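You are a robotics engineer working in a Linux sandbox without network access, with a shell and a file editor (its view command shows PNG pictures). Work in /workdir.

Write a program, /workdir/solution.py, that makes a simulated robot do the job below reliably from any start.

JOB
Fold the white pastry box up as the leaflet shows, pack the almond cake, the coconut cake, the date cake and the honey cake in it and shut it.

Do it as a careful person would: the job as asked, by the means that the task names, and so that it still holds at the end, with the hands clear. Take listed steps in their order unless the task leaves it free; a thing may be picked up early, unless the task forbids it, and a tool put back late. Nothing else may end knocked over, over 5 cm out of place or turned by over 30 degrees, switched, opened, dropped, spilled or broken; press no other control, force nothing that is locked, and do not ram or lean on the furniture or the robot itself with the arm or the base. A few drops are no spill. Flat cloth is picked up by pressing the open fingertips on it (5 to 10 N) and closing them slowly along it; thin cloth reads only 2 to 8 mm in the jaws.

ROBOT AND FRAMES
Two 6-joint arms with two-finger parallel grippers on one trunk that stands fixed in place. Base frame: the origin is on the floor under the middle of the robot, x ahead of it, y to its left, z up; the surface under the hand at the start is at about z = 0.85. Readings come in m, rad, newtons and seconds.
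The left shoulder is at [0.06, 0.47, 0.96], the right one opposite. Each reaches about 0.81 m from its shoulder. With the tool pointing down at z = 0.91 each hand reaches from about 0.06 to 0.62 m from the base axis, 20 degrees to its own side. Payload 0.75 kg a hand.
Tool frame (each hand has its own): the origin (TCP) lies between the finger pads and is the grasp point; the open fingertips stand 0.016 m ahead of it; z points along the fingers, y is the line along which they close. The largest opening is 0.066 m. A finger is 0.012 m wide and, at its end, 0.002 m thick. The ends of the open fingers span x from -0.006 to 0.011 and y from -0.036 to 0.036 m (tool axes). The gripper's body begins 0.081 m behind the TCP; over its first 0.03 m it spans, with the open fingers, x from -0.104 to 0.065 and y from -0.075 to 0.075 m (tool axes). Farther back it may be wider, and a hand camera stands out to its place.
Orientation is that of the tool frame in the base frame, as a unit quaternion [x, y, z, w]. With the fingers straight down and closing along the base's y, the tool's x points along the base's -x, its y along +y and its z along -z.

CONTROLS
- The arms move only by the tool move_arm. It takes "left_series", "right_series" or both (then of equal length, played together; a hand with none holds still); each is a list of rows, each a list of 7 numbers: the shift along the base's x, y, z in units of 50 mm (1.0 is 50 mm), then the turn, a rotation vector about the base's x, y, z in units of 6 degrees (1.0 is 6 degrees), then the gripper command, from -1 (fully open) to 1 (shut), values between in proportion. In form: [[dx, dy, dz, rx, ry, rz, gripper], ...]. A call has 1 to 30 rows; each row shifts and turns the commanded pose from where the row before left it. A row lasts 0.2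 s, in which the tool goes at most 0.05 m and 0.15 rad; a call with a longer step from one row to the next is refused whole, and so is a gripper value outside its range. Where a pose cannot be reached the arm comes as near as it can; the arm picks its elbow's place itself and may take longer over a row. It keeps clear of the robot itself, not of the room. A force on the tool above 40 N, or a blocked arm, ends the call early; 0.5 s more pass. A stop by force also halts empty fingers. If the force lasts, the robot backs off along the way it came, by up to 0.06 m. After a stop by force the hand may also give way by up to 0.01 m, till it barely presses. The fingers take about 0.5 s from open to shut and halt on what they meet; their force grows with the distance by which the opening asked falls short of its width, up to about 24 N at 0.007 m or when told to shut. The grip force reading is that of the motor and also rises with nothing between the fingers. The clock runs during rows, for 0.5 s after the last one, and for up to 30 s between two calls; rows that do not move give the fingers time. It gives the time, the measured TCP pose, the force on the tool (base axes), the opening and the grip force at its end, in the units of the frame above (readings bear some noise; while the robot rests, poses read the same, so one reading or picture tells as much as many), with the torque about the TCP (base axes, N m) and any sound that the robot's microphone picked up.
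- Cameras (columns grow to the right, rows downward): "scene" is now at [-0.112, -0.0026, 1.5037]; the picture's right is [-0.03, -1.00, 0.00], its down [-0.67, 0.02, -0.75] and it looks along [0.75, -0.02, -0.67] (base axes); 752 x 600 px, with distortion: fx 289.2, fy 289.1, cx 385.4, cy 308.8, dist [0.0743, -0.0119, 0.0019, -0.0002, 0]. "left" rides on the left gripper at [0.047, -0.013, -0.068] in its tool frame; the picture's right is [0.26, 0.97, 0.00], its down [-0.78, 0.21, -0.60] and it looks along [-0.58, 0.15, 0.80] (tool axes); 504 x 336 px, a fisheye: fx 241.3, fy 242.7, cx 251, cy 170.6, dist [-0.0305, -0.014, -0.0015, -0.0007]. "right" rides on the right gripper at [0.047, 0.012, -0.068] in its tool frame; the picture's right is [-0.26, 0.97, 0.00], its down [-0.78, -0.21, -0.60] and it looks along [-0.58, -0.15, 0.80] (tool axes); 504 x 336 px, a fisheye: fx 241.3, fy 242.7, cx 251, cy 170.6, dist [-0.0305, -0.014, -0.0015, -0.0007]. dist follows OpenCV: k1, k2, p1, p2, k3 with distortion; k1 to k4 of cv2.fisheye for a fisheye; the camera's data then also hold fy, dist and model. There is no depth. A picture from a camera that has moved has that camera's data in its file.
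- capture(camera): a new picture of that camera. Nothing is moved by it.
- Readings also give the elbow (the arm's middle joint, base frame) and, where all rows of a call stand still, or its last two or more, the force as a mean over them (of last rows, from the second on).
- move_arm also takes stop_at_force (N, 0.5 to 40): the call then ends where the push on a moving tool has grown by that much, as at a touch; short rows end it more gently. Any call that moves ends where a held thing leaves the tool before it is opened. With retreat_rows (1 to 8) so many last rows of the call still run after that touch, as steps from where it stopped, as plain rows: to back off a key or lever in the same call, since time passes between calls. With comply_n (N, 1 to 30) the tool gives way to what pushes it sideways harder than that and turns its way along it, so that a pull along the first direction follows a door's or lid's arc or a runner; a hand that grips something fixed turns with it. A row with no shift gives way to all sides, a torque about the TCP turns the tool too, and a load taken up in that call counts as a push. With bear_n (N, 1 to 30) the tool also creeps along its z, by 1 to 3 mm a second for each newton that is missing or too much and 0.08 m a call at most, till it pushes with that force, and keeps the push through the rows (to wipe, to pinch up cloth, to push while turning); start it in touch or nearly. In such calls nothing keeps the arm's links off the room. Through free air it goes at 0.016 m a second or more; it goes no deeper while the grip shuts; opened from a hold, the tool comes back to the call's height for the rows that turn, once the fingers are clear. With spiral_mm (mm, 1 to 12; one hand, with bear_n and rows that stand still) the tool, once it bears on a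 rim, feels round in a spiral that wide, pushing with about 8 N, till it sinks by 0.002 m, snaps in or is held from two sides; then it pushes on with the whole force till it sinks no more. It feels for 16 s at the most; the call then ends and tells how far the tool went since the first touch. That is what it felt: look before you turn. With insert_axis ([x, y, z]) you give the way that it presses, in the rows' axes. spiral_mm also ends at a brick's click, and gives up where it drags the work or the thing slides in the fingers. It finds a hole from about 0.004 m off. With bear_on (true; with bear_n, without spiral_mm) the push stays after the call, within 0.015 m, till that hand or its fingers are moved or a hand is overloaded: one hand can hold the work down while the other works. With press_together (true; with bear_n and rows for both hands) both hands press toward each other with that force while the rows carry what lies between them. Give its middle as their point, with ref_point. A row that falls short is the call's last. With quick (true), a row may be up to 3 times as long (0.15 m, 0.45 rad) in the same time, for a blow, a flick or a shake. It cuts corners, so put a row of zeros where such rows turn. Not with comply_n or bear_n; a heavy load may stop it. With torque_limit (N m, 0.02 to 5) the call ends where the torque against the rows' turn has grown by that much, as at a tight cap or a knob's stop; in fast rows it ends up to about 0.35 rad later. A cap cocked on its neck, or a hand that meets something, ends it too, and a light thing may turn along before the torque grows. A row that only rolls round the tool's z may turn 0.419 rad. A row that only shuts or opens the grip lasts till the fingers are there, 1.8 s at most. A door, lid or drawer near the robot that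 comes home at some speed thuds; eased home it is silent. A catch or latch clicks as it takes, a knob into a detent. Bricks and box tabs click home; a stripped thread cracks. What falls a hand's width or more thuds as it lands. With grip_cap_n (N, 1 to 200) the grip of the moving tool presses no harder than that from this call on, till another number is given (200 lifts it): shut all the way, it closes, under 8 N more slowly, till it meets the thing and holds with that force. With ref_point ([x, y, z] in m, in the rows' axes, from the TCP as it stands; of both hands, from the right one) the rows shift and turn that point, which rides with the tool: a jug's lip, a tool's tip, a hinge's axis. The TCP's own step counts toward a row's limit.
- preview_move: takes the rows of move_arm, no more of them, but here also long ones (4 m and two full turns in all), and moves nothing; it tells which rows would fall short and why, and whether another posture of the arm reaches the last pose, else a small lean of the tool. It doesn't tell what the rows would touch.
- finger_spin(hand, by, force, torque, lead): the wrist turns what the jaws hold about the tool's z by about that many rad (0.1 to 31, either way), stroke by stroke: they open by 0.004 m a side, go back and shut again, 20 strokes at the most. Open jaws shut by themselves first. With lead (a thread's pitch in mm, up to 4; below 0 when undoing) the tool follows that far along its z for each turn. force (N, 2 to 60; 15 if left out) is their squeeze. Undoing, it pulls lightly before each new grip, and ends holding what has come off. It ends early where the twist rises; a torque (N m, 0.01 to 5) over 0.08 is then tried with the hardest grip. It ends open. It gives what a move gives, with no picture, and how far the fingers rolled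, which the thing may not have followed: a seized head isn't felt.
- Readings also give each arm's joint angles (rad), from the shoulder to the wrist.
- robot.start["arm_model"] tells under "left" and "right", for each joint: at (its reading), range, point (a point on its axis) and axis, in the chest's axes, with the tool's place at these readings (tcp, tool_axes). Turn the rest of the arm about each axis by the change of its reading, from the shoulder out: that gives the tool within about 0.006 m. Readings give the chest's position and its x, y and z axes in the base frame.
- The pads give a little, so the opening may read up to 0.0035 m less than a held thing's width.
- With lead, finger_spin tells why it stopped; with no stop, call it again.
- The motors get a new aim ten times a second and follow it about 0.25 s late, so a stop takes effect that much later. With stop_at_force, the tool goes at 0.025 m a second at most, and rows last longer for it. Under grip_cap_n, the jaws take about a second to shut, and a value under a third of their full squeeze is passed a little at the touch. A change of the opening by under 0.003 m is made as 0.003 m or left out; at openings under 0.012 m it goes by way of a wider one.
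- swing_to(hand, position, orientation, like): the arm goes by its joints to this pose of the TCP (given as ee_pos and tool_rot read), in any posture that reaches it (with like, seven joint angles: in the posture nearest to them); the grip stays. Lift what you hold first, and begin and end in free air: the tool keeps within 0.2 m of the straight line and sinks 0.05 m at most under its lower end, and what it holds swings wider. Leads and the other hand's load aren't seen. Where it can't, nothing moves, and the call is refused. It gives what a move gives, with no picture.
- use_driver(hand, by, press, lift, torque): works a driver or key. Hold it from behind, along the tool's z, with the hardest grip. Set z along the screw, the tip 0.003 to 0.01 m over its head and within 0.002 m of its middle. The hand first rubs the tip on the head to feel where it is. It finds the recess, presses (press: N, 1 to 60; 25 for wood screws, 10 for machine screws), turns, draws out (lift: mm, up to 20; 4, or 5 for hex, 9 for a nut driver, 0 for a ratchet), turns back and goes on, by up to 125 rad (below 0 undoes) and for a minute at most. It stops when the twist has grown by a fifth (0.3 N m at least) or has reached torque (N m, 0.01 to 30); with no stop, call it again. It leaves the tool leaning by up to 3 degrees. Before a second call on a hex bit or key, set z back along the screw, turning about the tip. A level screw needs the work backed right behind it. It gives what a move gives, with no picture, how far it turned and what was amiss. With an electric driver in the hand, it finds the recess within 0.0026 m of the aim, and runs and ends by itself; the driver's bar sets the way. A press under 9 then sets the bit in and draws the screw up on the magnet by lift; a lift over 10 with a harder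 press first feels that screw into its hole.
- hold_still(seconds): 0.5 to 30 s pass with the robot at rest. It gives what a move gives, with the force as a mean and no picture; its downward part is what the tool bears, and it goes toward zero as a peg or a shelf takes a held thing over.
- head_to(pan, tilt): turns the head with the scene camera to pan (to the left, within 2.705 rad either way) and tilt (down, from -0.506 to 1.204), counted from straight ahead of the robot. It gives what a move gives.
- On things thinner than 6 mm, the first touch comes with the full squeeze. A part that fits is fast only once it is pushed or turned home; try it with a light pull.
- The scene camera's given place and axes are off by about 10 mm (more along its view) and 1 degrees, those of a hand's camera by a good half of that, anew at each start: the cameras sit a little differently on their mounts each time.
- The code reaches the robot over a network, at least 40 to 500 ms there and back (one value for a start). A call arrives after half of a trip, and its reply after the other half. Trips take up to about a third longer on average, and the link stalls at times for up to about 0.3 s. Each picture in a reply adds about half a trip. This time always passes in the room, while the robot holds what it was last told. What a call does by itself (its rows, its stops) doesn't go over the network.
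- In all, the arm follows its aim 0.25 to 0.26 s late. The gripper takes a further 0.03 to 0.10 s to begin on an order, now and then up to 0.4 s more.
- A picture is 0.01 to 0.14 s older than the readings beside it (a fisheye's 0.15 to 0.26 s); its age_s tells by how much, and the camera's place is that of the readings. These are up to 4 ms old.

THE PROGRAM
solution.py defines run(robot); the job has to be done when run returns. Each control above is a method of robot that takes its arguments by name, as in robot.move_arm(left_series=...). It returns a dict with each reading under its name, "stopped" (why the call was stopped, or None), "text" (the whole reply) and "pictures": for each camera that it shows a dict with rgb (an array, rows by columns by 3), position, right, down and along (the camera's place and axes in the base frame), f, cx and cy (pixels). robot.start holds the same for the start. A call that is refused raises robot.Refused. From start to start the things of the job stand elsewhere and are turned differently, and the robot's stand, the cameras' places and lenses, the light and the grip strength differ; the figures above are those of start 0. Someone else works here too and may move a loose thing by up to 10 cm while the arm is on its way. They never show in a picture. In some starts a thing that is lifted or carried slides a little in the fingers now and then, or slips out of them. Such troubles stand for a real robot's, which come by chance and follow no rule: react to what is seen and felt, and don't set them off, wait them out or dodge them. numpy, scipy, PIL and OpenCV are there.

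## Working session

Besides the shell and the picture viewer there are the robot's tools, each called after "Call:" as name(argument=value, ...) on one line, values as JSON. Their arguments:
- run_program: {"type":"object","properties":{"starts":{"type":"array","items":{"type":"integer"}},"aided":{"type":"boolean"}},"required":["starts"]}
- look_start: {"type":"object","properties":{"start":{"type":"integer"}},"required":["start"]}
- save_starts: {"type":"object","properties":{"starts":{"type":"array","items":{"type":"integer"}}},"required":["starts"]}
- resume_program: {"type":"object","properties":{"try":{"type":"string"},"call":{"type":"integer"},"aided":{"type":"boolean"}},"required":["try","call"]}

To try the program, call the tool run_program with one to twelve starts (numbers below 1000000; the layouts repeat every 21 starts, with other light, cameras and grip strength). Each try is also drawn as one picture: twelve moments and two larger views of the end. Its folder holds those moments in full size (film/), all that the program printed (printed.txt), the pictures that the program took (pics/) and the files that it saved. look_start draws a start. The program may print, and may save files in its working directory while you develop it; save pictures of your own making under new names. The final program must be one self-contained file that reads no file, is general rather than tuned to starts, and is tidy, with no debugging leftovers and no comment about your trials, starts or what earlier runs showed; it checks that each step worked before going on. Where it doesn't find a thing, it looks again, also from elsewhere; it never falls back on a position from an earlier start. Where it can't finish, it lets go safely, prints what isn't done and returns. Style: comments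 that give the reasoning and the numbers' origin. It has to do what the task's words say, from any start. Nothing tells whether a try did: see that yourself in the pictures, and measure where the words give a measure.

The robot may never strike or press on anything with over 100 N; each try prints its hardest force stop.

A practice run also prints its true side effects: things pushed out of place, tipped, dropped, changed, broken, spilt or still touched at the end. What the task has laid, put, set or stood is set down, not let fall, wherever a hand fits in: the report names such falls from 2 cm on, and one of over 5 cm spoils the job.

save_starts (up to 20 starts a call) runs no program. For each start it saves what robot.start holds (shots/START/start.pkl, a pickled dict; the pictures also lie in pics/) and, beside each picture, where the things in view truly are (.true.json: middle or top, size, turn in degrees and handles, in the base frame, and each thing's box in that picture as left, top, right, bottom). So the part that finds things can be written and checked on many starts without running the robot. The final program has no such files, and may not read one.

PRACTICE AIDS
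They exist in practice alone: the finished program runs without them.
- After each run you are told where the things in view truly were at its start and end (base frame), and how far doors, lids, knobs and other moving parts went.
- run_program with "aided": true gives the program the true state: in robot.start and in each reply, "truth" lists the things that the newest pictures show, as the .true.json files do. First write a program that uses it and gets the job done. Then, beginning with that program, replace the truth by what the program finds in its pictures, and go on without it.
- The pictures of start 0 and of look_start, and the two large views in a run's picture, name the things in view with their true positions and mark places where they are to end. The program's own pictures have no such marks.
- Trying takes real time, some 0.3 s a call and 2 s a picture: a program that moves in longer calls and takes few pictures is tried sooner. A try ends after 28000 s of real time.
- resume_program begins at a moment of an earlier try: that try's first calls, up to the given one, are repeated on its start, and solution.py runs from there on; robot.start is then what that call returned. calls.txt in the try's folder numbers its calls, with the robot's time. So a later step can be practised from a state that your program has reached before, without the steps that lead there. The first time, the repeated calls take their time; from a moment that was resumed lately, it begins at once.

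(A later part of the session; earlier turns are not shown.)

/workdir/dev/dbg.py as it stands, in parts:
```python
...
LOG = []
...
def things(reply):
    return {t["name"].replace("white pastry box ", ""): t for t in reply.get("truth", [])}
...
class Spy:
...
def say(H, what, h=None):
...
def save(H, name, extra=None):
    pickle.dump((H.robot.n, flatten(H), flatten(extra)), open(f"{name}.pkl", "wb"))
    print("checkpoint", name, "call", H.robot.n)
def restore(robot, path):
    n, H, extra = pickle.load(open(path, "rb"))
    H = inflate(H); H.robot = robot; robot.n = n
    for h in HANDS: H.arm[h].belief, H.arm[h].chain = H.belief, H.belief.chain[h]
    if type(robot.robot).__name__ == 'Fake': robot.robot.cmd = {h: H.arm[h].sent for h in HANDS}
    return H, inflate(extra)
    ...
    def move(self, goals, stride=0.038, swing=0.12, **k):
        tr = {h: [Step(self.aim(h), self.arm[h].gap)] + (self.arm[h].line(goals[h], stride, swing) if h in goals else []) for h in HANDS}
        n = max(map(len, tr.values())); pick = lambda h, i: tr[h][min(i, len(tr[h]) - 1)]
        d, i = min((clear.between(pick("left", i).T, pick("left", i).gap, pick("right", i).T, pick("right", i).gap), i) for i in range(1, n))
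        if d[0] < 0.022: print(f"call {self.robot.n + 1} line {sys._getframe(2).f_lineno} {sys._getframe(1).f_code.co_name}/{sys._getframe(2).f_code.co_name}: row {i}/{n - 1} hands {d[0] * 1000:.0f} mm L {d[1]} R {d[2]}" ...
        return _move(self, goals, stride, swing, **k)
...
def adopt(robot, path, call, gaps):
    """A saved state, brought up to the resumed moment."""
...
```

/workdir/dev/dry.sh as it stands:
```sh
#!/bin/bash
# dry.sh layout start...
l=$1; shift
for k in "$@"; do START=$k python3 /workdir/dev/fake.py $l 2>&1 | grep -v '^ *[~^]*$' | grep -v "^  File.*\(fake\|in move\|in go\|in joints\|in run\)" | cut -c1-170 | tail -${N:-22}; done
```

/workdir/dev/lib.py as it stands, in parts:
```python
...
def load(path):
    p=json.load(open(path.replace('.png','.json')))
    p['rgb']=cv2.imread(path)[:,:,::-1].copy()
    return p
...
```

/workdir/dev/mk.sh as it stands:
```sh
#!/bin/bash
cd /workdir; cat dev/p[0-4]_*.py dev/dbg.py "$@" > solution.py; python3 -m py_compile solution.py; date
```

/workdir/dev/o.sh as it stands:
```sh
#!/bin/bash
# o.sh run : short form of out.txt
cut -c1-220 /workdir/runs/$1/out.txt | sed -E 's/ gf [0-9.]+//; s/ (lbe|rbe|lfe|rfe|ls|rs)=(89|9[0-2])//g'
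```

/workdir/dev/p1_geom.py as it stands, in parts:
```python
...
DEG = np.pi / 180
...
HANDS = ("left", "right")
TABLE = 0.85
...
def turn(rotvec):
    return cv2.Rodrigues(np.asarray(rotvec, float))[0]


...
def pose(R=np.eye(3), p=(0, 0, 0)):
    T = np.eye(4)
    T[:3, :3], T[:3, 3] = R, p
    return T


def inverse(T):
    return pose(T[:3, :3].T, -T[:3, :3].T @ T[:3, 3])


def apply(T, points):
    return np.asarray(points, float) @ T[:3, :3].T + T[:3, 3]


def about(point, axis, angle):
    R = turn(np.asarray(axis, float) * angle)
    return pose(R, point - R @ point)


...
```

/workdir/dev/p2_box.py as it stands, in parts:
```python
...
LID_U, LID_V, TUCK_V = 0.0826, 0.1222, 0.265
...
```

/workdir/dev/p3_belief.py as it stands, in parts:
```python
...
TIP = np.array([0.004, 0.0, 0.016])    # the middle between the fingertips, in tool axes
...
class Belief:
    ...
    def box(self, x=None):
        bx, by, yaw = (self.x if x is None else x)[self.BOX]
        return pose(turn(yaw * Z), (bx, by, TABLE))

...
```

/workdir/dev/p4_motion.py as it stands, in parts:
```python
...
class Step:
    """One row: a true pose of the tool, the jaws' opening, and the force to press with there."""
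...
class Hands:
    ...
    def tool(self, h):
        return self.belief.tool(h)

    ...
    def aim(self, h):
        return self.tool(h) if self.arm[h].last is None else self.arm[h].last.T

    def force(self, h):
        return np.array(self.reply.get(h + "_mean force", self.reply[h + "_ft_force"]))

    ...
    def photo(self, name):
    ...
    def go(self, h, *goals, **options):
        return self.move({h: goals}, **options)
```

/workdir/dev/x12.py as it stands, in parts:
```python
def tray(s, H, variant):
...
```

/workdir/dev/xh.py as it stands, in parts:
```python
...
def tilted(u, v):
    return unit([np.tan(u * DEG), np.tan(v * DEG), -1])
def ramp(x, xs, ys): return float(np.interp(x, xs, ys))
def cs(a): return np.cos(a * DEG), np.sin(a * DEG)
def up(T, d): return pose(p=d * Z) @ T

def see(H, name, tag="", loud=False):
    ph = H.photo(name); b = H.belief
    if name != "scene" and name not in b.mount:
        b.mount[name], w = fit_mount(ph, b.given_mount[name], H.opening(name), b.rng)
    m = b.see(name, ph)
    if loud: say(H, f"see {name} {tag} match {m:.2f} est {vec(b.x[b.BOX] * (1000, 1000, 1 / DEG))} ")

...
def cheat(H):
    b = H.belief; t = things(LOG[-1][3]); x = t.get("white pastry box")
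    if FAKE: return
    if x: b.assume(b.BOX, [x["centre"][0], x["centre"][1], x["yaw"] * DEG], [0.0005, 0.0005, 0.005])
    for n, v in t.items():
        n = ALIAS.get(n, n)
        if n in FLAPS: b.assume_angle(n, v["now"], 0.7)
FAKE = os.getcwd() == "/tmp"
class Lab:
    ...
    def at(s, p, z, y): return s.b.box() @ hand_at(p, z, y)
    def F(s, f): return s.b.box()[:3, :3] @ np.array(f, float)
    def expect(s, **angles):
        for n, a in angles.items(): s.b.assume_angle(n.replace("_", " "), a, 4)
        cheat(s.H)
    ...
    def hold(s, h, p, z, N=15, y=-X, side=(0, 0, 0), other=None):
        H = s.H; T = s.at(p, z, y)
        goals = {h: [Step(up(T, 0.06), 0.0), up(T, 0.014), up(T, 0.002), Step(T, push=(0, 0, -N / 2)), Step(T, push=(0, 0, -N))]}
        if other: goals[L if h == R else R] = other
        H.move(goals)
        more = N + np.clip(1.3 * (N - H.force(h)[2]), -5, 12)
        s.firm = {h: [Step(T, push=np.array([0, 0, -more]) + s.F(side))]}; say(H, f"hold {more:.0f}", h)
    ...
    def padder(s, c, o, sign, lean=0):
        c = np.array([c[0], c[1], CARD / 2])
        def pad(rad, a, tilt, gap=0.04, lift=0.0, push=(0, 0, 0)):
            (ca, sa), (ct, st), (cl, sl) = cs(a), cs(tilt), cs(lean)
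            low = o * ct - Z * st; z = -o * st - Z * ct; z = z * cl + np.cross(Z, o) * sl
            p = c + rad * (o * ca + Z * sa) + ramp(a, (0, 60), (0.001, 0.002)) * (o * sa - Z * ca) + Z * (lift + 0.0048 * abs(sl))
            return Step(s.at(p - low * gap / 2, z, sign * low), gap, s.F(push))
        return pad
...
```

Call:
resume_program(try="030_start63", call=64, aided=true)

```text
start 63: the program ran to its end; ended at 195 s after 19 calls; force stops 0; side effects: none; picture: runs/035_start63/film.png
truly, at the start (base frame, m): white pastry box middle [0.41, 0.189, 0.851], turned -94.0 degrees; almond cake middle [0.371, -0.217, 0.864], turned -14.0 degrees; white pastry box inside top [0.412, 0.189, 0.853], turned -94.0 degrees; coconut cake middle [0.443, -0.173, 0.864], turned -104.0 degrees; date cake middle [0.327, -0.145, 0.863], turned -104.0 degrees; honey cake middle [0.399, -0.101, 0.863], turned -14.0 degrees; white pastry box right front ear middle [0.301, 0.088, 0.851], turned to -0.0 degrees (shut 90.0, open 0.0); white pastry box front wall middle [0.311, 0.196, 0.851], turned to -0.0 degrees (shut 90.0, open 0.0); white pastry box wall top middle [0.285, 0.198, 0.851], turned to -0.0 degrees (shut 90.0, open 0.0); white pastry box inner wall middle [0.26, 0.2, 0.851], turned to -0.0 degrees (shut 90.0, open 0.0); white pastry box right side middle [0.402, 0.08, 0.851], turned to 0.0 degrees (shut 90.0, open 0.0); white pastry box left front ear middle [0.316, 0.305, 0.851], turned to -0.0 degrees (shut 90.0, open 0.0); white pastry box left side middle [0.418, 0.298, 0.851], turned to 0.0 degrees (shut 90.0, open 0.0); white pastry box right back ear middle [0.5, 0.073, 0.851], turned to 0.0 degrees (shut 90.0, open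 0.0); white pastry box back wall middle [0.509, 0.182, 0.851], turned to -0.0 degrees (shut 90.0, open 0.0); cake salver middle [0.385, -0.159, 0.853], turned -59.0 degrees
truly, at the end (base frame, m): white pastry box middle [0.445, 0.1, 0.852], turned -93.0 degrees; almond cake middle [0.371, -0.217, 0.864], turned -14.0 degrees; white pastry box inside top [0.447, 0.1, 0.853], turned -93.0 degrees; coconut cake middle [0.443, -0.173, 0.864], turned -104.0 degrees; date cake middle [0.327, -0.145, 0.863], turned -104.0 degrees; honey cake middle [0.399, -0.101, 0.863], turned -14.0 degrees; white pastry box right front ear middle [0.369, 0.047, 0.873], turned to 89.4 degrees (shut 90.0, open 0.0); white pastry box inner wall middle [0.363, 0.104, 0.901], turned to 67.5 degrees (shut 90.0, open 0.0); white pastry box wall top middle [0.341, 0.105, 0.891], turned to 41.5 degrees (shut 90.0, open 0.0); white pastry box left front ear middle [0.375, 0.161, 0.873], turned to 89.4 degrees (shut 90.0, open 0.0); white pastry box front wall middle [0.355, 0.105, 0.869], turned to 52.2 degrees (shut 90.0, open 0.0); white pastry box right side middle [0.441, 0.015, 0.874], turned to 91.9 degrees (shut 90.0, open 0.0); white pastry box left side middle [0.449, 0.186, 0.874], turned to 91.5 degrees (shut 90.0, open 0.0); white pastry box right back ear middle [0.515, 0.036, 0.873], turned to 91.8 degrees (shut 90.0, open 0.0); white pastry box left back ear middle [0.52, 0.157, 0.873], turned to 92.0 degrees (shut 90.0, open 0.0); white pastry box back wall middle [0.544, 0.095, 0.852], turned to 0.0 degrees (shut 90.0, open 0.0)
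truly, parts that move: white pastry box right front ear turns from 90 (shut) to 0 (open) degrees: -0 at the start, -0 to 89.4 on the way, 89.4 at the end; white pastry box front wall turns from 90 (shut) to 0 (open) degrees: -0 at the start, -0 to 90.7 on the way, 52.2 at the end; white pastry box wall top turns from 90 (shut) to 0 (open) degrees: -0 at the start, -0 to 72.6 on the way, 41.5 at the end; white pastry box inner wall turns from 90 (shut) to 0 (open) degrees: -0 at the start, -0 to 125.4 on the way, 67.5 at the end; white pastry box right side turns from 90 (shut) to 0 (open) degrees: 0 at the start, 0 to 92 on the way, 91.9 at the end; white pastry box left front ear turns from 90 (shut) to 0 (open) degrees: -0 at the start, -0 to 89.4 on the way, 89.4 at the end; white pastry box left side turns from 90 (shut) to 0 (open) degrees: 0 at the start, 0 to 91.6 on the way, 91.5 at the end; white pastry box right back ear turns from 90 (shut) to 0 (open) degrees: 0 at the start, 0 to 92 on the way, 91.8 at the end
checkpoint tray call 83
```

```bash
cd /workdir; dev/o.sh $(ls runs | tail -1) | tail -n +4
```

```text
[68 t=169] 0 200 0 L 30 gf=20.5 tip 37.8,-71.1,15.2 off 0.1,0.5,-0.5 F -9,4,-7 op 8.7 box 442,99,-92 fw=91 iw=120 wt=60 
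[69 t=171] 0.014 200 0 L 27 gf=2.0 tip 38.3,-70.4,19.9 off 0.6,1.3,4.2 F -1,1,0 op 14.4 box 442,98,-92 fw=90 iw=100 wt=71 
[70 t=173] 0 8 0 L 29 gf=6.7 tip 38.2,-70.4,20.1 off 0.5,1.3,4.4 F -10,6,-0 op 13.8 box 442,98,-92 fw=89 iw=99 wt=72 
[71 t=175] 0.014 200 0 L 30 gf=6.7 tip 38.2,-70.5,20.2 off 0.5,1.2,4.5 F -9,6,-3 op 13.8 box 442,98,-92 fw=89 iw=99 wt=72 
[72 t=177] 0 13 0 L 29 gf=12.8 tip 38.2,-70.5,20.3 off 0.5,1.2,4.6 F -4,2,-0 op 13.1 box 442,98,-92 fw=89 iw=99 wt=73 
[73 t=179] 0 13 -5 L 30 gf=14.5 tip 38.1,-71.1,22.6 off 0.5,0.6,6.9 F 11,-8,-6 op 14.1 box 442,98,-92 tilt 1 fw=89 iw=100 wt=72 
[74 t=182] 0 13 5 L 29 gf=12.2 tip 38.1,-70.2,21.3 off 0.4,1.4,5.5 F -9,6,-1 op 12.2 box 442,98,-92 fw=89 iw=101 wt=72 
[75 t=184] 0.014 200 5 L 28 gf=0.0 tip 37.9,-70.9,21.7 off 0.2,0.8,5.9 F -2,1,-2 op 15.1 box 442,98,-92 fw=89 iw=100 wt=73 
[76 t=186] 0 200 5 L 30 gf=28.1 tip 37.8,-70.8,22.1 off 0.1,0.8,6.3 F -1,1,-1 op 11.6 box 442,98,-92 fw=89 iw=101 wt=72 
[77 t=188] 0 200 -6 L 28 gf=28.1 tip 38.2,-71.7,23.9 off 0.5,-0.0,8.1 F 14,-10,-0 op 12.8 box 442,98,-93 fw=90 iw=104 wt=70 
[79 t=190] let go tip 54.2,-67.9,73.0 off -3.4,3.8,12.2 F -10,6,1 op 34.4 box 442,99,-92 fw=90 iw=70 wt=70 
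[80 t=193] free tip -64.6,-73.9,99.3 off -4.6,-0.4,-0.7 F 0,-1,-3 op 0.0 box 445,100,-93 fw=52 iw=68 wt=42 
```

```bash
cd /workdir; cat > dev/x13.py <<'E'

def work(robot):
    H, _ = adopt(robot, "/workdir/runs/030_start63/creased.pkl", 64, (0.0, 0.015)); s = Lab(H); b, at = s.b, s.at; s.firm = {}; cheat(H)
    pinch = H.tool(R); say(H, "begin", R)
    H.move({R: [Step(pinch, 0.0, s.F(-3 * Z))], L: [Step(H.tool(L), 0, -18 * Z)]}, rest=6, free=False, grip_cap_n=12); say(H, f"pinch gf={H.reply['right_finger_force']}", R)
    T = at((-0.06, -0.0735, 0.049), tilted(35, 0), -X)
    H.move({L: [up(H.tool(L), 0.03), pose(p=s.F((-0.015, 0.06, 0.03))) @ T, up(T, 0.015)]}, rest=2); say(H, "pinch", R)
    cheat(H); T = at((-0.058, -0.0735, 0.05), tilted(35, 0), -X)
    H.go(L, up(T, 0.008), rest=2); say(H, "above", L)
    pinch = H.tool(R)
    for N, tilt in ((20, 0), (30, 0), (40, 0), (40, -4), (40, 4), (40, -4)):
        P = about(apply(pinch, TIP), s.F(X), tilt * DEG) @ pinch
        H.move({L: [Step(T, 0.0, -N * Z)], **({R: [Step(P, 0, s.F(-3 * Z))]} if tilt else {})}, rest=3, free=False); say(H, f"{N} {tilt} L {H.force(L)[2]:.0f} gf={H.reply['right_finger_force']}", R)
        if "click" in H.reply["text"] or things(LOG[-1][3]).get("wall top", {}).get("now", 0) > 85: break
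    H.go(R, Step(pinch, 0.035), Step(pinch, 0.035), pose(p=s.F((0.02, 0, 0.045))) @ pinch, rest=2, free=False, grip_cap_n=200); say(H, "let go", R)
    H.go(L, up(T, 0.05), rest=3, free=False); say(H, "free", L); H.photo(L); H.photo(R); H.photo("scene")
    save(H, "tray")
E
dev/mk.sh dev/xh.py dev/x13.py; FROM=runs/030_start63:64 dev/dry.sh 0 63
```

```text
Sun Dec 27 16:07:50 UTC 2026
call 65 line 793 work/run: row 1/1 hands 21 mm L bar R bar
checkpoint tray call 78
end: call 78 time 182
```

Call:
resume_program(try="030_start63", call=64, aided=true)

```text
start 63: the program ran to its end; ended at 187 s after 14 calls; force stops 0; side effects: none; picture: runs/036_start63/film.png
truly, at the start (base frame, m): white pastry box middle [0.41, 0.189, 0.851], turned -94.0 degrees; almond cake middle [0.371, -0.217, 0.864], turned -14.0 degrees; white pastry box inside top [0.412, 0.189, 0.853], turned -94.0 degrees; coconut cake middle [0.443, -0.173, 0.864], turned -104.0 degrees; date cake middle [0.327, -0.145, 0.863], turned -104.0 degrees; honey cake middle [0.399, -0.101, 0.863], turned -14.0 degrees; white pastry box right front ear middle [0.301, 0.088, 0.851], turned to -0.0 degrees (shut 90.0, open 0.0); white pastry box front wall middle [0.311, 0.196, 0.851], turned to -0.0 degrees (shut 90.0, open 0.0); white pastry box wall top middle [0.285, 0.198, 0.851], turned to -0.0 degrees (shut 90.0, open 0.0); white pastry box inner wall middle [0.26, 0.2, 0.851], turned to -0.0 degrees (shut 90.0, open 0.0); white pastry box right side middle [0.402, 0.08, 0.851], turned to 0.0 degrees (shut 90.0, open 0.0); white pastry box left front ear middle [0.316, 0.305, 0.851], turned to -0.0 degrees (shut 90.0, open 0.0); white pastry box left side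 middle [0.418, 0.298, 0.851], turned to 0.0 degrees (shut 90.0, open 0.0); white pastry box right back ear middle [0.5, 0.073, 0.851], turned to 0.0 degrees (shut 90.0, open 0.0); white pastry box back wall middle [0.509, 0.182, 0.851], turned to -0.0 degrees (shut 90.0, open 0.0); cake salver middle [0.385, -0.159, 0.853], turned -59.0 degrees
truly, at the end (base frame, m): white pastry box middle [0.446, 0.103, 0.851], turned -96.0 degrees; almond cake middle [0.371, -0.217, 0.864], turned -14.0 degrees; white pastry box inside top [0.448, 0.103, 0.853], turned -96.0 degrees; coconut cake middle [0.443, -0.173, 0.864], turned -104.0 degrees; date cake middle [0.327, -0.145, 0.863], turned -104.0 degrees; honey cake middle [0.399, -0.101, 0.863], turned -14.0 degrees; white pastry box right front ear middle [0.367, 0.054, 0.873], turned to 90.0 degrees (shut 90.0, open 0.0); white pastry box inner wall middle [0.363, 0.112, 0.902], turned to 72.1 degrees (shut 90.0, open 0.0); white pastry box wall top middle [0.342, 0.115, 0.891], turned to 33.3 degrees (shut 90.0, open 0.0); white pastry box left front ear middle [0.38, 0.168, 0.873], turned to 90.0 degrees (shut 90.0, open 0.0); white pastry box front wall middle [0.356, 0.113, 0.869], turned to 52.4 degrees (shut 90.0, open 0.0); white pastry box right side middle [0.437, 0.018, 0.874], turned to 92.0 degrees (shut 90.0, open 0.0); white pastry box left side middle [0.456, 0.188, 0.874], turned to 91.4 degrees (shut 90.0, open 0.0); white pastry box right back ear middle [0.511, 0.035, 0.873], turned to 91.9 degrees (shut 90.0, open 0.0); white pastry box left back ear middle [0.525, 0.155, 0.873], turned to 92.0 degrees (shut 90.0, open 0.0); white pastry box back wall middle [0.545, 0.092, 0.852], turned to 0.0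 degrees (shut 90.0, open 0.0)
truly, parts that move: white pastry box right front ear turns from 90 (shut) to 0 (open) degrees: -0 at the start, -0 to 90 on the way, 90 at the end; white pastry box front wall turns from 90 (shut) to 0 (open) degrees: -0 at the start, -0 to 90.7 on the way, 52.4 at the end; white pastry box wall top turns from 90 (shut) to 0 (open) degrees: -0 at the start, -0 to 59.2 on the way, 33.3 at the end; white pastry box inner wall turns from 90 (shut) to 0 (open) degrees: -0 at the start, -0 to 126.3 on the way, 72.1 at the end; white pastry box right side turns from 90 (shut) to 0 (open) degrees: 0 at the start, 0 to 92 on the way, 92 at the end; white pastry box left front ear turns from 90 (shut) to 0 (open) degrees: -0 at the start, -0 to 90 on the way, 90 at the end; white pastry box left side turns from 90 (shut) to 0 (open) degrees: 0 at the start, 0 to 91.4 on the way, 91.4 at the end; white pastry box right back ear turns from 90 (shut) to 0 (open) degrees: 0 at the start, 0 to 92 on the way, 91.9 at the end
checkpoint tray call 78
```

```bash
cd /workdir; dev/o.sh $(ls runs | tail -1) | tail -n +2
```

```text
[65 t=164] pinch gf=10.3 tip 36.2,-70.8,15.3 off -0.2,-1.0,0.0 F -3,2,-3 op 12.5 box 432,104,-91 fw=91 iw=126 wt=46 
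[66 t=167] pinch tip 36.5,-71.2,15.7 off 0.1,-1.4,0.4 F -0,1,-2 op 10.9 box 432,104,-91 fw=91 iw=124 wt=52 
[67 t=169] above tip -56.3,-76.1,60.0 off 1.7,-2.6,2.0 F 0,1,2 op 0.0 box 433,105,-91 fw=91 iw=123 wt=55 
[68 t=171] 20 0 L 16 gf=11.6 tip 36.3,-69.4,15.2 off -0.2,0.4,-0.0 F -10,7,-1 op 9.0 box 435,103,-92 fw=91 iw=121 wt=58 
[69 t=172] 30 0 L 24 gf=11.5 tip 36.3,-69.3,15.2 off -0.2,0.5,-0.0 F -10,6,-2 op 9.0 box 435,103,-92 fw=91 iw=121 wt=58 
[70 t=174] 40 0 L 27 gf=11.6 tip 36.3,-69.3,15.2 off -0.2,0.5,-0.0 F -9,6,-3 op 9.0 box 435,103,-92 fw=91 iw=121 wt=59 
[71 t=176] 40 -4 L 30 gf=13.1 tip 36.6,-69.7,17.0 off 0.8,1.1,1.6 F 10,-7,-9 op 9.3 box 435,103,-92 tilt 1 fw=91 iw=120 wt=59 
[72 t=178] 40 4 L 28 gf=11.3 tip 36.8,-68.9,15.6 off 0.9,2.0,0.2 F -13,8,-4 op 9.0 box 436,103,-92 tilt 1 fw=91 iw=120 wt=59 
[73 t=180] 40 -4 L 30 gf=13.2 tip 37.0,-70.0,19.1 off 1.1,0.9,3.8 F 11,-8,-7 op 9.3 box 435,102,-93 tilt 1 fw=91 iw=120 wt=59 
[74 t=182] let go tip 54.3,-67.7,72.8 off -1.6,3.2,12.4 F -10,6,1 op 35.3 box 435,102,-93 fw=90 iw=72 wt=34 
[75 t=184] free tip -61.3,-76.8,99.1 off -3.3,-3.3,-0.9 F 0,-0,-3 op 0.0 box 446,103,-96 fw=52 iw=72 wt=33 
```

```bash
cd /workdir; sed -i 's/T = at((-0.058, -0.0735, 0.05)/T = at((-0.058, -0.069, 0.05)/; s/say(H, f"{N} {tilt} L {H.force(L)\[2\]:.0f} gf={H.reply\[.right_finger_force.\]}", R)/say(H, f"{N} {tilt} gf={H.reply[R + chr(95) + '"'finger_force'"']}", L)/' dev/x13.py; dev/mk.sh dev/xh.py dev/x13.py; FROM=runs/030_start63:64 dev/dry.sh 0 63
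```

```text
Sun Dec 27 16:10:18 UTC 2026
call 65 line 793 work/run: row 1/1 hands 21 mm L bar R bar
checkpoint tray call 78
end: call 78 time 182
```

Call:
resume_program(try="030_start63", call=64, aided=true)

```text
start 63: the program ran to its end; ended at 187 s after 14 calls; force stops 0; side effects: none; picture: runs/037_start63/film.png
truly, at the start (base frame, m): white pastry box middle [0.41, 0.189, 0.851], turned -94.0 degrees; almond cake middle [0.371, -0.217, 0.864], turned -14.0 degrees; white pastry box inside top [0.412, 0.189, 0.853], turned -94.0 degrees; coconut cake middle [0.443, -0.173, 0.864], turned -104.0 degrees; date cake middle [0.327, -0.145, 0.863], turned -104.0 degrees; honey cake middle [0.399, -0.101, 0.863], turned -14.0 degrees; white pastry box right front ear middle [0.301, 0.088, 0.851], turned to -0.0 degrees (shut 90.0, open 0.0); white pastry box front wall middle [0.311, 0.196, 0.851], turned to -0.0 degrees (shut 90.0, open 0.0); white pastry box wall top middle [0.285, 0.198, 0.851], turned to -0.0 degrees (shut 90.0, open 0.0); white pastry box inner wall middle [0.26, 0.2, 0.851], turned to -0.0 degrees (shut 90.0, open 0.0); white pastry box right side middle [0.402, 0.08, 0.851], turned to 0.0 degrees (shut 90.0, open 0.0); white pastry box left front ear middle [0.316, 0.305, 0.851], turned to -0.0 degrees (shut 90.0, open 0.0); white pastry box left side middle [0.418, 0.298, 0.851], turned to 0.0 degrees (shut 90.0, open 0.0); white pastry box right back ear middle [0.5, 0.073, 0.851], turned to 0.0 degrees (shut 90.0, open 0.0); white pastry box back wall middle [0.509, 0.182, 0.851], turned to -0.0 degrees (shut 90.0, open 0.0); cake salver middle [0.385, -0.159, 0.853], turned -59.0 degrees
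truly, at the end (base frame, m): white pastry box middle [0.425, 0.111, 0.852], turned -93.0 degrees; almond cake middle [0.371, -0.217, 0.864], turned -14.0 degrees; white pastry box inside top [0.426, 0.111, 0.853], turned -93.0 degrees; coconut cake middle [0.443, -0.173, 0.864], turned -104.0 degrees; date cake middle [0.327, -0.145, 0.863], turned -104.0 degrees; honey cake middle [0.399, -0.101, 0.863], turned -14.0 degrees; white pastry box wall top middle [0.351, 0.114, 0.898], turned to 69.8 degrees (shut 90.0, open 0.0); white pastry box right side middle [0.421, 0.025, 0.874], turned to 91.9 degrees (shut 90.0, open 0.0); white pastry box inner wall middle [0.355, 0.114, 0.877], turned to 108.8 degrees (shut 90.0, open 0.0); white pastry box front wall middle [0.348, 0.114, 0.874], turned to 89.8 degrees (shut 90.0, open 0.0); white pastry box left side middle [0.429, 0.196, 0.874], turned to 91.5 degrees (shut 90.0, open 0.0); white pastry box right back ear middle [0.494, 0.047, 0.873], turned to 91.9 degrees (shut 90.0, open 0.0); white pastry box left back ear middle [0.5, 0.168, 0.873], turned to 92.0 degrees (shut 90.0, open 0.0); white pastry box back wall middle [0.524, 0.106, 0.852], turned to -0.3 degrees (shut 90.0, open 0.0); cake salver middle [0.385, -0.159, 0.853], turned -59.0 degrees; white pastry box right lid wing middle [0.616, 0.002, 0.852], turned to 0.3 degrees (shut 90.0, open 0.0)
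truly, parts that move: white pastry box right front ear turns from 90 (shut) to 0 (open) degrees: -0 at the start, -0 to -0 on the way, -0 at the end; white pastry box front wall turns from 90 (shut) to 0 (open) degrees: -0 at the start, -0 to 90.7 on the way, 89.8 at the end; white pastry box wall top turns from 90 (shut) to 0 (open) degrees: -0 at the start, -0 to 73.1 on the way, 69.8 at the end; white pastry box inner wall turns from 90 (shut) to 0 (open) degrees: -0 at the start, -0 to 125.9 on the way, 108.8 at the end; white pastry box right side turns from 90 (shut) to 0 (open) degrees: 0 at the start, 0 to 92 on the way, 91.9 at the end; white pastry box left front ear turns from 90 (shut) to 0 (open) degrees: -0 at the start, -0 to -0 on the way, -0 at the end; white pastry box left side turns from 90 (shut) to 0 (open) degrees: 0 at the start, 0 to 91.5 on the way, 91.5 at the end; white pastry box right back ear turns from 90 (shut) to 0 (open) degrees: 0 at the start, 0 to 92 on the way, 91.9 at the end
checkpoint tray call 78
```

```bash
cd /workdir; dev/o.sh $(ls runs | tail -1) | tail -n +4
```

```text
[67 t=169] above tip -56.4,-68.7,61.6 off 1.6,0.3,3.6 F -1,-3,1 op 0.0 box 433,105,-91 fw=91 iw=122 wt=56 
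[68 t=171] 20 0 gf=11.5 tip -59.0,-70.8,50.0 off -1.0,-1.8,0.0 F 0,0,18 op 0.0 box 433,105,-91 fw=91 iw=120 wt=59 
[69 t=173] 30 0 gf=11.3 tip -59.0,-70.6,49.8 off -1.0,-1.6,-0.2 F 0,-0,25 op 0.0 box 433,105,-91 fw=90 iw=119 wt=61 
[70 t=175] 40 0 gf=11.5 tip -59.1,-70.4,49.5 off -1.1,-1.4,-0.5 F 3,1,28 op 0.0 box 433,105,-91 fw=90 iw=116 wt=64 
[71 t=176] 40 -4 gf=13.1 tip -59.2,-70.3,49.3 off -1.2,-1.3,-0.7 F -0,-1,33 op 0.0 box 433,105,-92 tilt 1 fw=90 iw=112 wt=68 
[72 t=178] 40 4 gf=11.1 tip -58.8,-70.6,49.0 off -0.8,-1.6,-1.0 F 2,-0,30 op 0.0 box 433,105,-91 fw=90 iw=111 wt=69 
[73 t=180] 40 -4 gf=13.4 tip -59.5,-70.6,49.1 off -1.5,-1.6,-0.9 F 0,-0,32 op 0.0 box 432,104,-92 tilt 1 fw=90 iw=109 wt=71 
[74 t=183] let go tip 54.6,-67.4,72.2 off -1.1,3.6,11.8 F -10,6,1 op 34.7 box 432,105,-92 fw=90 iw=106 wt=73 
[75 t=185] free tip -62.1,-72.6,98.3 off -4.1,-3.6,-1.7 F 0,-1,-3 op 0.0 box 425,111,-93 fw=90 iw=109 wt=70 
```

```bash
cd /workdir; cat > dev/x13.py <<'E'

def work(robot):
    H, _ = restore(robot, "/workdir/runs/037_start63/tray.pkl"); s = Lab(H); b, at = s.b, s.at; s.firm = {}; LOG.append((0, "start", {}, robot.start))
    b.x[b.BOX] = 0.425, 0.111, -93 * DEG
    T = {L: at((-0.05, -0.0695, 0.05), tilted(28, 0), -X), R: at((0.05, -0.0695, 0.05), tilted(-28, 0), -X)}
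    H.move({R: [Step(pose(p=s.F((0.05, 0, 0.02))) @ H.aim(R), 0.0), pose(p=s.F((0.04, 0, 0.04))) @ T[R]], L: [pose(p=s.F((-0.02, 0, 0.04))) @ T[L]]}, rest=2); cheat(H); see(H, L, loud=True); see(H, R, loud=True); cheat(H)
    T = {L: at((-0.05, -0.0695, 0.05), tilted(28, 0), -X), R: at((0.05, -0.0695, 0.05), tilted(-28, 0), -X)}
    H.move({h: [up(T[h], 0.006)] for h in HANDS}, rest=2); say(H, "above", L); say(H, "above", R)
    for N in (10, 20, 30, 38, 44):
        H.move({h: [Step(T[h], 0.0, -N * Z)] for h in HANDS}, rest=3, free=False); say(H, f"{N}", L); say(H, f"{N}", R)
        if "click" in H.reply["text"] or H.reply["stopped"]: break
    H.move({h: [T[h], up(T[h], 0.05)] for h in HANDS}, rest=3, free=False); say(H, "free", L); H.photo(L); H.photo(R); H.photo("scene")
    save(H, "tray")
E
dev/mk.sh dev/xh.py dev/x13.py; FROM=runs/037_start63:78 dev/dry.sh 0 63
```

```text
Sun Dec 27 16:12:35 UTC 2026
checkpoint tray call 91
end: call 91 time 201
```

Call:
resume_program(try="037_start63", call=78, aided=true)

```text
start 63: the program ran to its end; ended at 206 s after 11 calls; force stops 0; side effects: none; picture: runs/038_start63/film.png
truly, at the start (base frame, m): white pastry box middle [0.41, 0.189, 0.851], turned -94.0 degrees; almond cake middle [0.371, -0.217, 0.864], turned -14.0 degrees; white pastry box inside top [0.412, 0.189, 0.853], turned -94.0 degrees; coconut cake middle [0.443, -0.173, 0.864], turned -104.0 degrees; date cake middle [0.327, -0.145, 0.863], turned -104.0 degrees; honey cake middle [0.399, -0.101, 0.863], turned -14.0 degrees; white pastry box right front ear middle [0.301, 0.088, 0.851], turned to -0.0 degrees (shut 90.0, open 0.0); white pastry box front wall middle [0.311, 0.196, 0.851], turned to -0.0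 degrees (shut 90.0, open 0.0); white pastry box wall top middle [0.285, 0.198, 0.851], turned to -0.0 degrees (shut 90.0, open 0.0); white pastry box inner wall middle [0.26, 0.2, 0.851], turned to -0.0 degrees (shut 90.0, open 0.0); white pastry box right side middle [0.402, 0.08, 0.851], turned to 0.0 degrees (shut 90.0, open 0.0); white pastry box left front ear middle [0.316, 0.305, 0.851], turned to -0.0 degrees (shut 90.0, open 0.0); white pastry box left side middle [0.418, 0.298, 0.851], turned to 0.0 degrees (shut 90.0, open 0.0); white pastry box right back ear middle [0.5, 0.073, 0.851], turned to 0.0 degrees (shut 90.0, open 0.0); white pastry box back wall middle [0.509, 0.182, 0.851], turned to -0.0 degrees (shut 90.0, open 0.0); cake salver middle [0.385, -0.159, 0.853], turned -59.0 degrees
truly, at the end (base frame, m): white pastry box middle [0.425, 0.111, 0.852], turned -93.0 degrees; almond cake middle [0.371, -0.217, 0.864], turned -14.0 degrees; white pastry box inside top [0.427, 0.111, 0.853], turned -93.0 degrees; coconut cake middle [0.443, -0.173, 0.864], turned -104.0 degrees; date cake middle [0.327, -0.145, 0.863], turned -104.0 degrees; honey cake middle [0.399, -0.101, 0.863], turned -14.0 degrees; white pastry box wall top middle [0.352, 0.115, 0.897], turned to 90.6 degrees (shut 90.0, open 0.0); white pastry box front wall middle [0.348, 0.115, 0.874], turned to 89.4 degrees (shut 90.0, open 0.0); white pastry box left side middle [0.429, 0.197, 0.874], turned to 91.5 degrees (shut 90.0, open 0.0); white pastry box right side middle [0.421, 0.025, 0.874], turned to 91.6 degrees (shut 90.0, open 0.0); white pastry box left back ear middle [0.5, 0.168, 0.873], turned to 92.0 degrees (shut 90.0, open 0.0); white pastry box right back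 ear middle [0.494, 0.047, 0.873], turned to 91.9 degrees (shut 90.0, open 0.0); white pastry box back wall middle [0.524, 0.106, 0.852], turned to -0.1 degrees (shut 90.0, open 0.0); cake salver middle [0.385, -0.159, 0.853], turned -59.0 degrees; white pastry box left lid wing middle [0.626, 0.2, 0.852], turned to 0.3 degrees (shut 90.0, open 0.0); white pastry box lid middle [0.618, 0.101, 0.851], turned to 0.1 degrees (shut 90.0, open 0.0)
truly, parts that move: white pastry box right front ear turns from 90 (shut) to 0 (open) degrees: -0 at the start, -0 to -0 on the way, -0 at the end; white pastry box front wall turns from 90 (shut) to 0 (open) degrees: -0 at the start, -0 to 90.7 on the way, 89.4 at the end; white pastry box wall top turns from 90 (shut) to 0 (open) degrees: -0 at the start, -0 to 91.5 on the way, 90.6 at the end; white pastry box inner wall turns from 90 (shut) to 0 (open) degrees: -0 at the start, -0 to 125.9 on the way, 88.5 at the end; white pastry box right side turns from 90 (shut) to 0 (open) degrees: 0 at the start, 0 to 92 on the way, 91.6 at the end; white pastry box left front ear turns from 90 (shut) to 0 (open) degrees: -0 at the start, -0 to -0 on the way, -0 at the end; white pastry box left side turns from 90 (shut) to 0 (open) degrees: 0 at the start, 0 to 91.5 on the way, 91.5 at the end; white pastry box right back ear turns from 90 (shut) to 0 (open) degrees: 0 at the start, 0 to 92 on the way, 91.9 at the end
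checkpoint tray call 89
```

```bash
cd /workdir; dev/o.sh $(ls runs | tail -1)
```

```text
[80 t=192] see left  match 0.59 est 424.9,111.0,-92.8  box 425,111,-93 fw=90 iw=109 wt=70 
[81 t=192] see right  match 0.54 est 424.8,110.9,-92.8  box 425,111,-93 fw=90 iw=109 wt=70 
[82 t=195] above tip -53.3,-70.0,53.9 off -3.3,-0.5,-2.1 F 0,1,2 op 0.0 box 425,111,-93 fw=90 iw=109 wt=70 
[82 t=195] above tip 50.4,-69.5,63.5 off 0.4,0.0,7.5 F 6,-3,0 op 0.0 box 425,111,-93 fw=90 iw=109 wt=70 
[83 t=197] 10 tip -53.7,-69.2,50.3 off -3.7,0.3,0.3 F -3,-1,13 op 0.0 box 425,111,-93 fw=90 iw=107 wt=72 
[83 t=197] 10 tip 53.3,-70.7,47.3 off 3.3,-1.2,-2.7 F 1,0,8 op 0.0 box 425,111,-93 fw=90 iw=107 wt=72 
[84 t=199] 20 tip -53.7,-69.2,50.1 off -3.7,0.3,0.1 F -4,-2,18 op 0.0 box 425,111,-93 fw=90 iw=105 wt=74 
[84 t=199] 20 tip 53.3,-70.6,47.0 off 3.3,-1.1,-3.0 F -2,3,15 op 0.0 box 425,111,-93 fw=90 iw=105 wt=74 
[85 t=201] 30 tip -53.6,-69.5,48.3 off -3.6,0.0,-1.7 F -0,1,21 op 0.0 box 425,110,-93 tilt 1 fw=90 iw=89 wt=92 ['heard: click, click']
[85 t=201] 30 tip 53.3,-70.9,45.0 off 3.3,-1.4,-5.0 F -1,1,17 op 0.0 box 425,110,-93 tilt 1 fw=90 iw=89 wt=92 ['heard: click, click']
[86 t=203] free tip -52.1,-70.4,97.4 off -2.1,-0.9,-2.6 F -1,-0,-3 op 0.0 box 425,111,-93 fw=89 iw=88 wt=91 
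```

```bash
cd /workdir; python3 - <<'E'
import pickle
log=pickle.load(open('/workdir/runs/038_start63/log.pkl','rb'))
for n,a,k,r in log:
    if 'click' in r.get('text',''): print(n,list(r.keys())); print(r['text'][-300:])
E
cat > dev/xl.py <<'E'

def flap(s, h, name, c, o, r, peak, N, sign, lean=0, end_tilt=35, hold=(16, 20)):
    H = s.H; pad = s.padder(c, o, sign, lean)
    H.move({h: [pad(r + 0.008, 0, 10, lift=0.03), pad(r + 0.008, 0, 10, lift=0.006)], **s.firm}); s.firm = {}
    H.go(h, pad(r + 0.007, 0, 10, push=-5 * Z), pad(r + 0.007, 0, 10, push=-10 * Z), rest=1); say(H, "down", h)
    H.go(h, pad(r + 0.002, 0, 10, push=-9 * Z - 4 * o), pad(r, 0, 10, push=-8 * Z - 0.7 * N * o), pad(r, 0, 10, push=-6 * Z - N * o), rest=1); say(H, "edge", h)
    def step(a):
        ca, sa = cs(a)
        push = -ramp(a, (35, 65), (N, 0)) * (o * ca + Z * sa) + ramp(a, (0, 16, 70, 130), (0, 4, 4, 5)) * (Z * ca - o * sa)
        return pad(r - ramp(a, (40, 70), (0, 0.01)), a, ramp(a, (30, 100), (10, end_tilt)), ramp(a, (60, 120), (0.04, 0.028)), push=push)
    H.go(h, *map(step, (0, 5, 12, 20, 30, 40, 50, 60, 70)), stride=0.05, swing=0.15); say(H, "70", h)
    if not FAKE and things(LOG[-1][3]).get(name, {}).get("now", 99) < 30:
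        H.go(h, pad(r + 0.02, 60, 20, 0.04), free=False); return False
    H.go(h, *map(step, np.linspace(70, min(peak, 132), 6)[1:]), rest=1, stride=0.05, swing=0.15); say(H, f"{name} peak", h)
    def down(a, N): return pad(r - 0.01, a, end_tilt, 0.028, push=N * (Z * cs(a)[0] - o * cs(a)[1]))
    if peak > 140:
        H.go(h, down(150, 8), down(peak + 3, 12), rest=1, free=False); say(H, "over", h)
        for N in hold: H.go(h, down(peak + 8, N), rest=1, free=False); say(H, f"over {N}", h)
        H.go(h, down(150, 0), down(125, 0), pad(r - 0.005, 100, end_tilt, 0.028), pad(r + 0.025, 80, end_tilt, 0.028), free=False)
    else: H.go(h, pad(r - 0.005, (peak + 70) / 2, end_tilt, 0.028), pad(r + 0.02, 60, end_tilt, 0.028), free=False)
    say(H, "rest"); return True

def move_tray(s, goal, other=None, u=-0.01):
    H, b, at = s.H, s.b, s.at
    T = at((u, -0.073, 0.02), -Z, Y)
    H.move({L: [Step(up(T, 0.06), 0.035), T, Step(T, 0.0)], **(other or {})}, rest=2, free=False)
    G = pose(turn(goal[2] * DEG * Z), (goal[0], goal[1], TABLE)) @ inverse(b.box()) @ T
    H.go(L, up(T, 0.004), up(G, 0.004), G, G, Step(G, 0.035), Step(G, 0.035), up(G, 0.06), free=False)
    b.x[b.BOX] = goal[0], goal[1], goal[2] * DEG; cheat(H); say(H, "carried", L)

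def work(robot):
    H, _ = restore(robot, "/workdir/runs/038_start63/tray.pkl"); s = Lab(H); b, at = s.b, s.at; s.firm = {}; LOG.append((0, "start", {}, robot.start))
    H.go(R, at((0.2, -0.05, 0.1), tilted(-30, 0), -X))
    move_tray(s, (0.28, 0.11, -88))
    H.move({R: [Step(at((0.13, 0.18, 0.04), tilted(-15, 15), -X), 0.04)], L: [at((-0.05, 0.1, 0.09), tilted(15, 0), -X)]}, rest=2); cheat(H); see(H, R, loud=True); see(H, L)
    s.hold(L, (-0.02, 0.19, 0.0035), tilted(18, 0), 22, side=(4, 0, 0))
    for k in range(2):
        if flap(s, R, "right lid wing", (LID_U, 0.19), X, 0.0374, 168, 14 + 3 * k, -1, lean=15): break
    else: return
    s.expect(right_wing=90)
    H.move({L: [up(H.aim(L), 0.03), Step(at((-0.12, 0.18, 0.04), tilted(10, 0), -X), 0.04)]}, rest=2); cheat(H); see(H, L)
    s.hold(R, (0.02, 0.185, 0.004), tilted(-27, 20), 22, side=(-4, 0, 0))
    for k in range(2):
        if flap(s, L, "left lid wing", (-LID_U, 0.2), -X, 0.0374, 168, 15 + 3 * k, 1): break
    else: return
    s.expect(left_wing=90)
    H.go(L, Step(at((-0.04, 0.29, 0.07), tilted(20, -10), Y), 0.04), rest=2); cheat(H); see(H, L)
    save(H, "wings")
    for k in range(2):
        if flap(s, L, "lid flap", (-0.025, TUCK_V), Y, 0.037, 130, 15 + 3 * k, 1, lean=-25, end_tilt=10): break
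    else: return
    s.expect(tuck=70)
    H.move({R: [up(H.aim(R), 0.07), at((0.06, 0.03, 0.08), tilted(-27, 0), -X)], L: [Step(at((-0.083, 0.2, 0.08), -Z, -X), 0.04)]}, rest=2); cheat(H); see(H, L, loud=True); H.photo("scene")
    save(H, "flaps")
E
dev/mk.sh dev/xh.py dev/xl.py; FROM=runs/038_start63:89 dev/dry.sh 0 63
```

```text
85 ['stopped', 'text', 'time', 'left_ee_pos', 'left_tool_rot', 'left_ft_force', 'left_mean force', 'left_moment', 'left_opening', 'left_finger_force', 'left_joint angles', 'left_elbow', 'right_ee_pos', 'right_tool_rot', 'right_ft_force', 'right_mean force', 'right_moment', 'right_opening', 'right_finger_force', 'right_joint angles', 'right_elbow', "left joints allow a turn about the tool's z of", "right joints allow a turn about the tool's z of", 'chest position', 'chest axes', 'head pan, tilt', 'heard', 'stops so far', 'truth']
t the tool's z of: [3.142, -2.793]
right joints allow a turn about the tool's z of: [2.094, -3.84]
chest position: [-0.0003, -0.0001, 0.9601]
chest axes: [[1.0, 0.0, 0.0004], [0.0, 1.0, 0.0], [-0.0004, 0.0, 1.0]]
head pan, tilt: [0.061, 0.918]
heard: click, click
stops so far: 1, the hardest at 40 N
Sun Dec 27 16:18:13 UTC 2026
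call 100 line 1044 go/flap: row 5/9 hands 18 mm L bar R bar
call 102 line 1050 go/flap: row 2/2 hands 18 mm L bar R bar
call 103 line 1051 go/flap: row 1/1 hands 17 mm L bar R bar
call 104 line 1051 go/flap: row 1/1 hands 17 mm L bar R bar
Traceback (most recent call last):
  File "/workdir/solution.py", line 1080, in work
    H.go(L, Step(at((-0.04, 0.29, 0.07), tilted(20, -10), Y), 0.04), rest=2); cheat(H); see(H, L)
<run_path>.Trouble: the left hand does not reach [0.571 0.162 0.936]
```

```bash
cd /workdir; sed -i 's/at((-0.04, 0.29, 0.07), tilted(20, -10), Y)/at((-0.04, 0.28, 0.07), tilted(28, 5), Y)/; s/s.hold(L, (-0.02, 0.19, 0.0035), tilted(18, 0), 22/s.hold(L, (-0.026, 0.19, 0.0035), tilted(21, 0), 22/; s/move_tray(s, (0.28, 0.11, -88))/move_tray(s, (0.268, 0.12, -86))/' dev/xl.py; dev/mk.sh dev/xh.py dev/xl.py; FROM=runs/038_start63:89 dev/dry.sh 0 63
```

```text
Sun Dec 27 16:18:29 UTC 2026
Traceback (most recent call last):
  File "/workdir/solution.py", line 1075, in work
    s.hold(R, (0.02, 0.185, 0.004), tilted(-27, 20), 22, side=(-4, 0, 0))
  File "/workdir/solution.py", line 869, in hold
    H.move(goals)
<run_path>.Trouble: the right hand does not reach [0.453 0.106 0.929]
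```

```bash
cd /workdir; sed -i 's/move_tray(s, (0.268, 0.12, -86))/move_tray(s, (0.272, 0.11, -88))/; s/tilted(-27, 20), 22/tilted(-30, 22), 22/' dev/xl.py; dev/mk.sh dev/xh.py dev/xl.py; FROM=runs/038_start63:89 dev/dry.sh 0 63
```

```text
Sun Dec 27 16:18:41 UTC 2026
checkpoint wings call 119
checkpoint flaps call 128
end: call 128 time 270
```

Call:
resume_program(try="038_start63", call=89, aided=true)

```text
start 63: the program ran to its end; ended at 246 s after 17 calls; force stops 0; side effects: cake box lid is still touched; picture: runs/039_start63/film.png
truly, at the start (base frame, m): white pastry box middle [0.41, 0.189, 0.851], turned -94.0 degrees; almond cake middle [0.371, -0.217, 0.864], turned -14.0 degrees; white pastry box inside top [0.412, 0.189, 0.853], turned -94.0 degrees; coconut cake middle [0.443, -0.173, 0.864], turned -104.0 degrees; date cake middle [0.327, -0.145, 0.863], turned -104.0 degrees; honey cake middle [0.399, -0.101, 0.863], turned -14.0 degrees; white pastry box right front ear middle [0.301, 0.088, 0.851], turned to -0.0 degrees (shut 90.0, open 0.0); white pastry box front wall middle [0.311, 0.196, 0.851], turned to -0.0 degrees (shut 90.0, open 0.0); white pastry box wall top middle [0.285, 0.198, 0.851], turned to -0.0 degrees (shut 90.0, open 0.0); white pastry box inner wall middle [0.26, 0.2, 0.851], turned to -0.0 degrees (shut 90.0, open 0.0); white pastry box right side middle [0.402, 0.08, 0.851], turned to 0.0 degrees (shut 90.0, open 0.0); white pastry box left front ear middle [0.316, 0.305, 0.851], turned to -0.0 degrees (shut 90.0, open 0.0); white pastry box left side middle [0.418, 0.298, 0.851], turned to 0.0 degrees (shut 90.0, open 0.0); white pastry box right back ear middle [0.5, 0.073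, 0.851], turned to 0.0 degrees (shut 90.0, open 0.0); white pastry box back wall middle [0.509, 0.182, 0.851], turned to -0.0 degrees (shut 90.0, open 0.0); cake salver middle [0.385, -0.159, 0.853], turned -59.0 degrees
truly, at the end (base frame, m): white pastry box middle [0.275, 0.103, 0.852], turned -88.0 degrees; almond cake middle [0.371, -0.217, 0.864], turned -14.0 degrees; white pastry box inside top [0.277, 0.103, 0.853], turned -88.0 degrees; coconut cake middle [0.443, -0.173, 0.864], turned -104.0 degrees; date cake middle [0.327, -0.145, 0.863], turned -104.0 degrees; honey cake middle [0.399, -0.101, 0.863], turned -14.0 degrees; white pastry box lid middle [0.468, 0.111, 0.851], turned to 0.1 degrees (shut 90.0, open 0.0); white pastry box left lid wing middle [0.467, 0.21, 0.852], turned to 0.3 degrees (shut 90.0, open 0.0); white pastry box right lid wing middle [0.475, 0.012, 0.853], turned to 4.3 degrees (shut 90.0, open 0.0); white pastry box lid flap middle [0.557, 0.114, 0.851], turned to 0.1 degrees (shut 90.0, open 0.0); white pastry box back wall middle [0.374, 0.107, 0.851], turned to -0.1 degrees (shut 90.0, open 0.0); white pastry box left back ear middle [0.345, 0.167, 0.873], turned to 92.0 degrees (shut 90.0, open 0.0); white pastry box right back ear middle [0.349, 0.046, 0.873], turned to 91.9 degrees (shut 90.0, open 0.0); white pastry box right side middle [0.278, 0.018, 0.874], turned to 91.6 degrees (shut 90.0, open 0.0); cake salver middle [0.385, -0.159, 0.853], turned -59.0 degrees; white pastry box left side middle [0.272, 0.189, 0.874], turned to 91.5 degrees (shut 90.0, open 0.0)
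truly, parts that move: white pastry box right front ear turns from 90 (shut) to 0 (open) degrees: -0 at the start, -0 to -0 on the way, -0 at the end; white pastry box front wall turns from 90 (shut) to 0 (open) degrees: -0 at the start, -0 to 89.8 on the way, 89.4 at the end; white pastry box wall top turns from 90 (shut) to 0 (open) degrees: -0 at the start, -0 to 91.5 on the way, 88.6 at the end; white pastry box inner wall turns from 90 (shut) to 0 (open) degrees: -0 at the start, -0 to 108.8 on the way, 90.5 at the end; white pastry box right side turns from 90 (shut) to 0 (open) degrees: 0 at the start, 0 to 91.9 on the way, 91.6 at the end; white pastry box left front ear turns from 90 (shut) to 0 (open) degrees: -0 at the start, -0 to -0 on the way, -0 at the end; white pastry box left side turns from 90 (shut) to 0 (open) degrees: 0 at the start, 0 to 91.5 on the way, 91.5 at the end; white pastry box right back ear turns from 90 (shut) to 0 (open) degrees: 0 at the start, 0 to 91.9 on the way, 91.9 at the end
```

```bash
cd /workdir; dev/o.sh $(ls runs | tail -1) | sed -E 's/ (fw|iw|wt)=(8[89]|9[0-2])//g'
```

```text
[92 t=217] carried tip -16.6,-74.1,77.9 off -1.9,-0.0,-2.1 F -1,0,-3 op 35.0 box 273,104,-89 
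[94 t=222] see right  match 0.89 est 273.0,104.1,-88.9  box 273,104,-89 
[96 t=226] hold 28 tip -28.3,190.1,2.3 off -2.3,0.1,-1.2 F 2,4,17 op 0.0 box 273,104,-89 
[98 t=229] down tip 108.5,186.3,2.3 off 1.2,-3.7,-2.8 F -3,2,11 op 40.5 box 273,104,-89 
[99 t=231] edge tip 99.0,185.6,2.5 off -1.3,-4.4,-2.6 F 17,-4,0 op 43.0 box 273,104,-89 
[100 t=234] 70 tip 65.5,182.4,34.8 off -11.0,-7.6,-0.8 F -8,7,-1 op 37.3 box 274,104,-88 
[103 t=239] down tip 109.0,189.1,2.2 off 1.7,-0.9,-2.9 F -2,2,9 op 40.1 box 274,104,-88 
[104 t=241] edge tip 98.1,187.0,3.8 off -2.2,-3.0,-1.3 F 25,-8,-1 op 43.3 box 274,104,-88 rlw=2 
[105 t=244] 70 tip 65.9,182.1,32.1 off -10.6,-7.9,-3.4 F -10,8,-2 op 37.9 box 275,103,-88 rlw=4 
```

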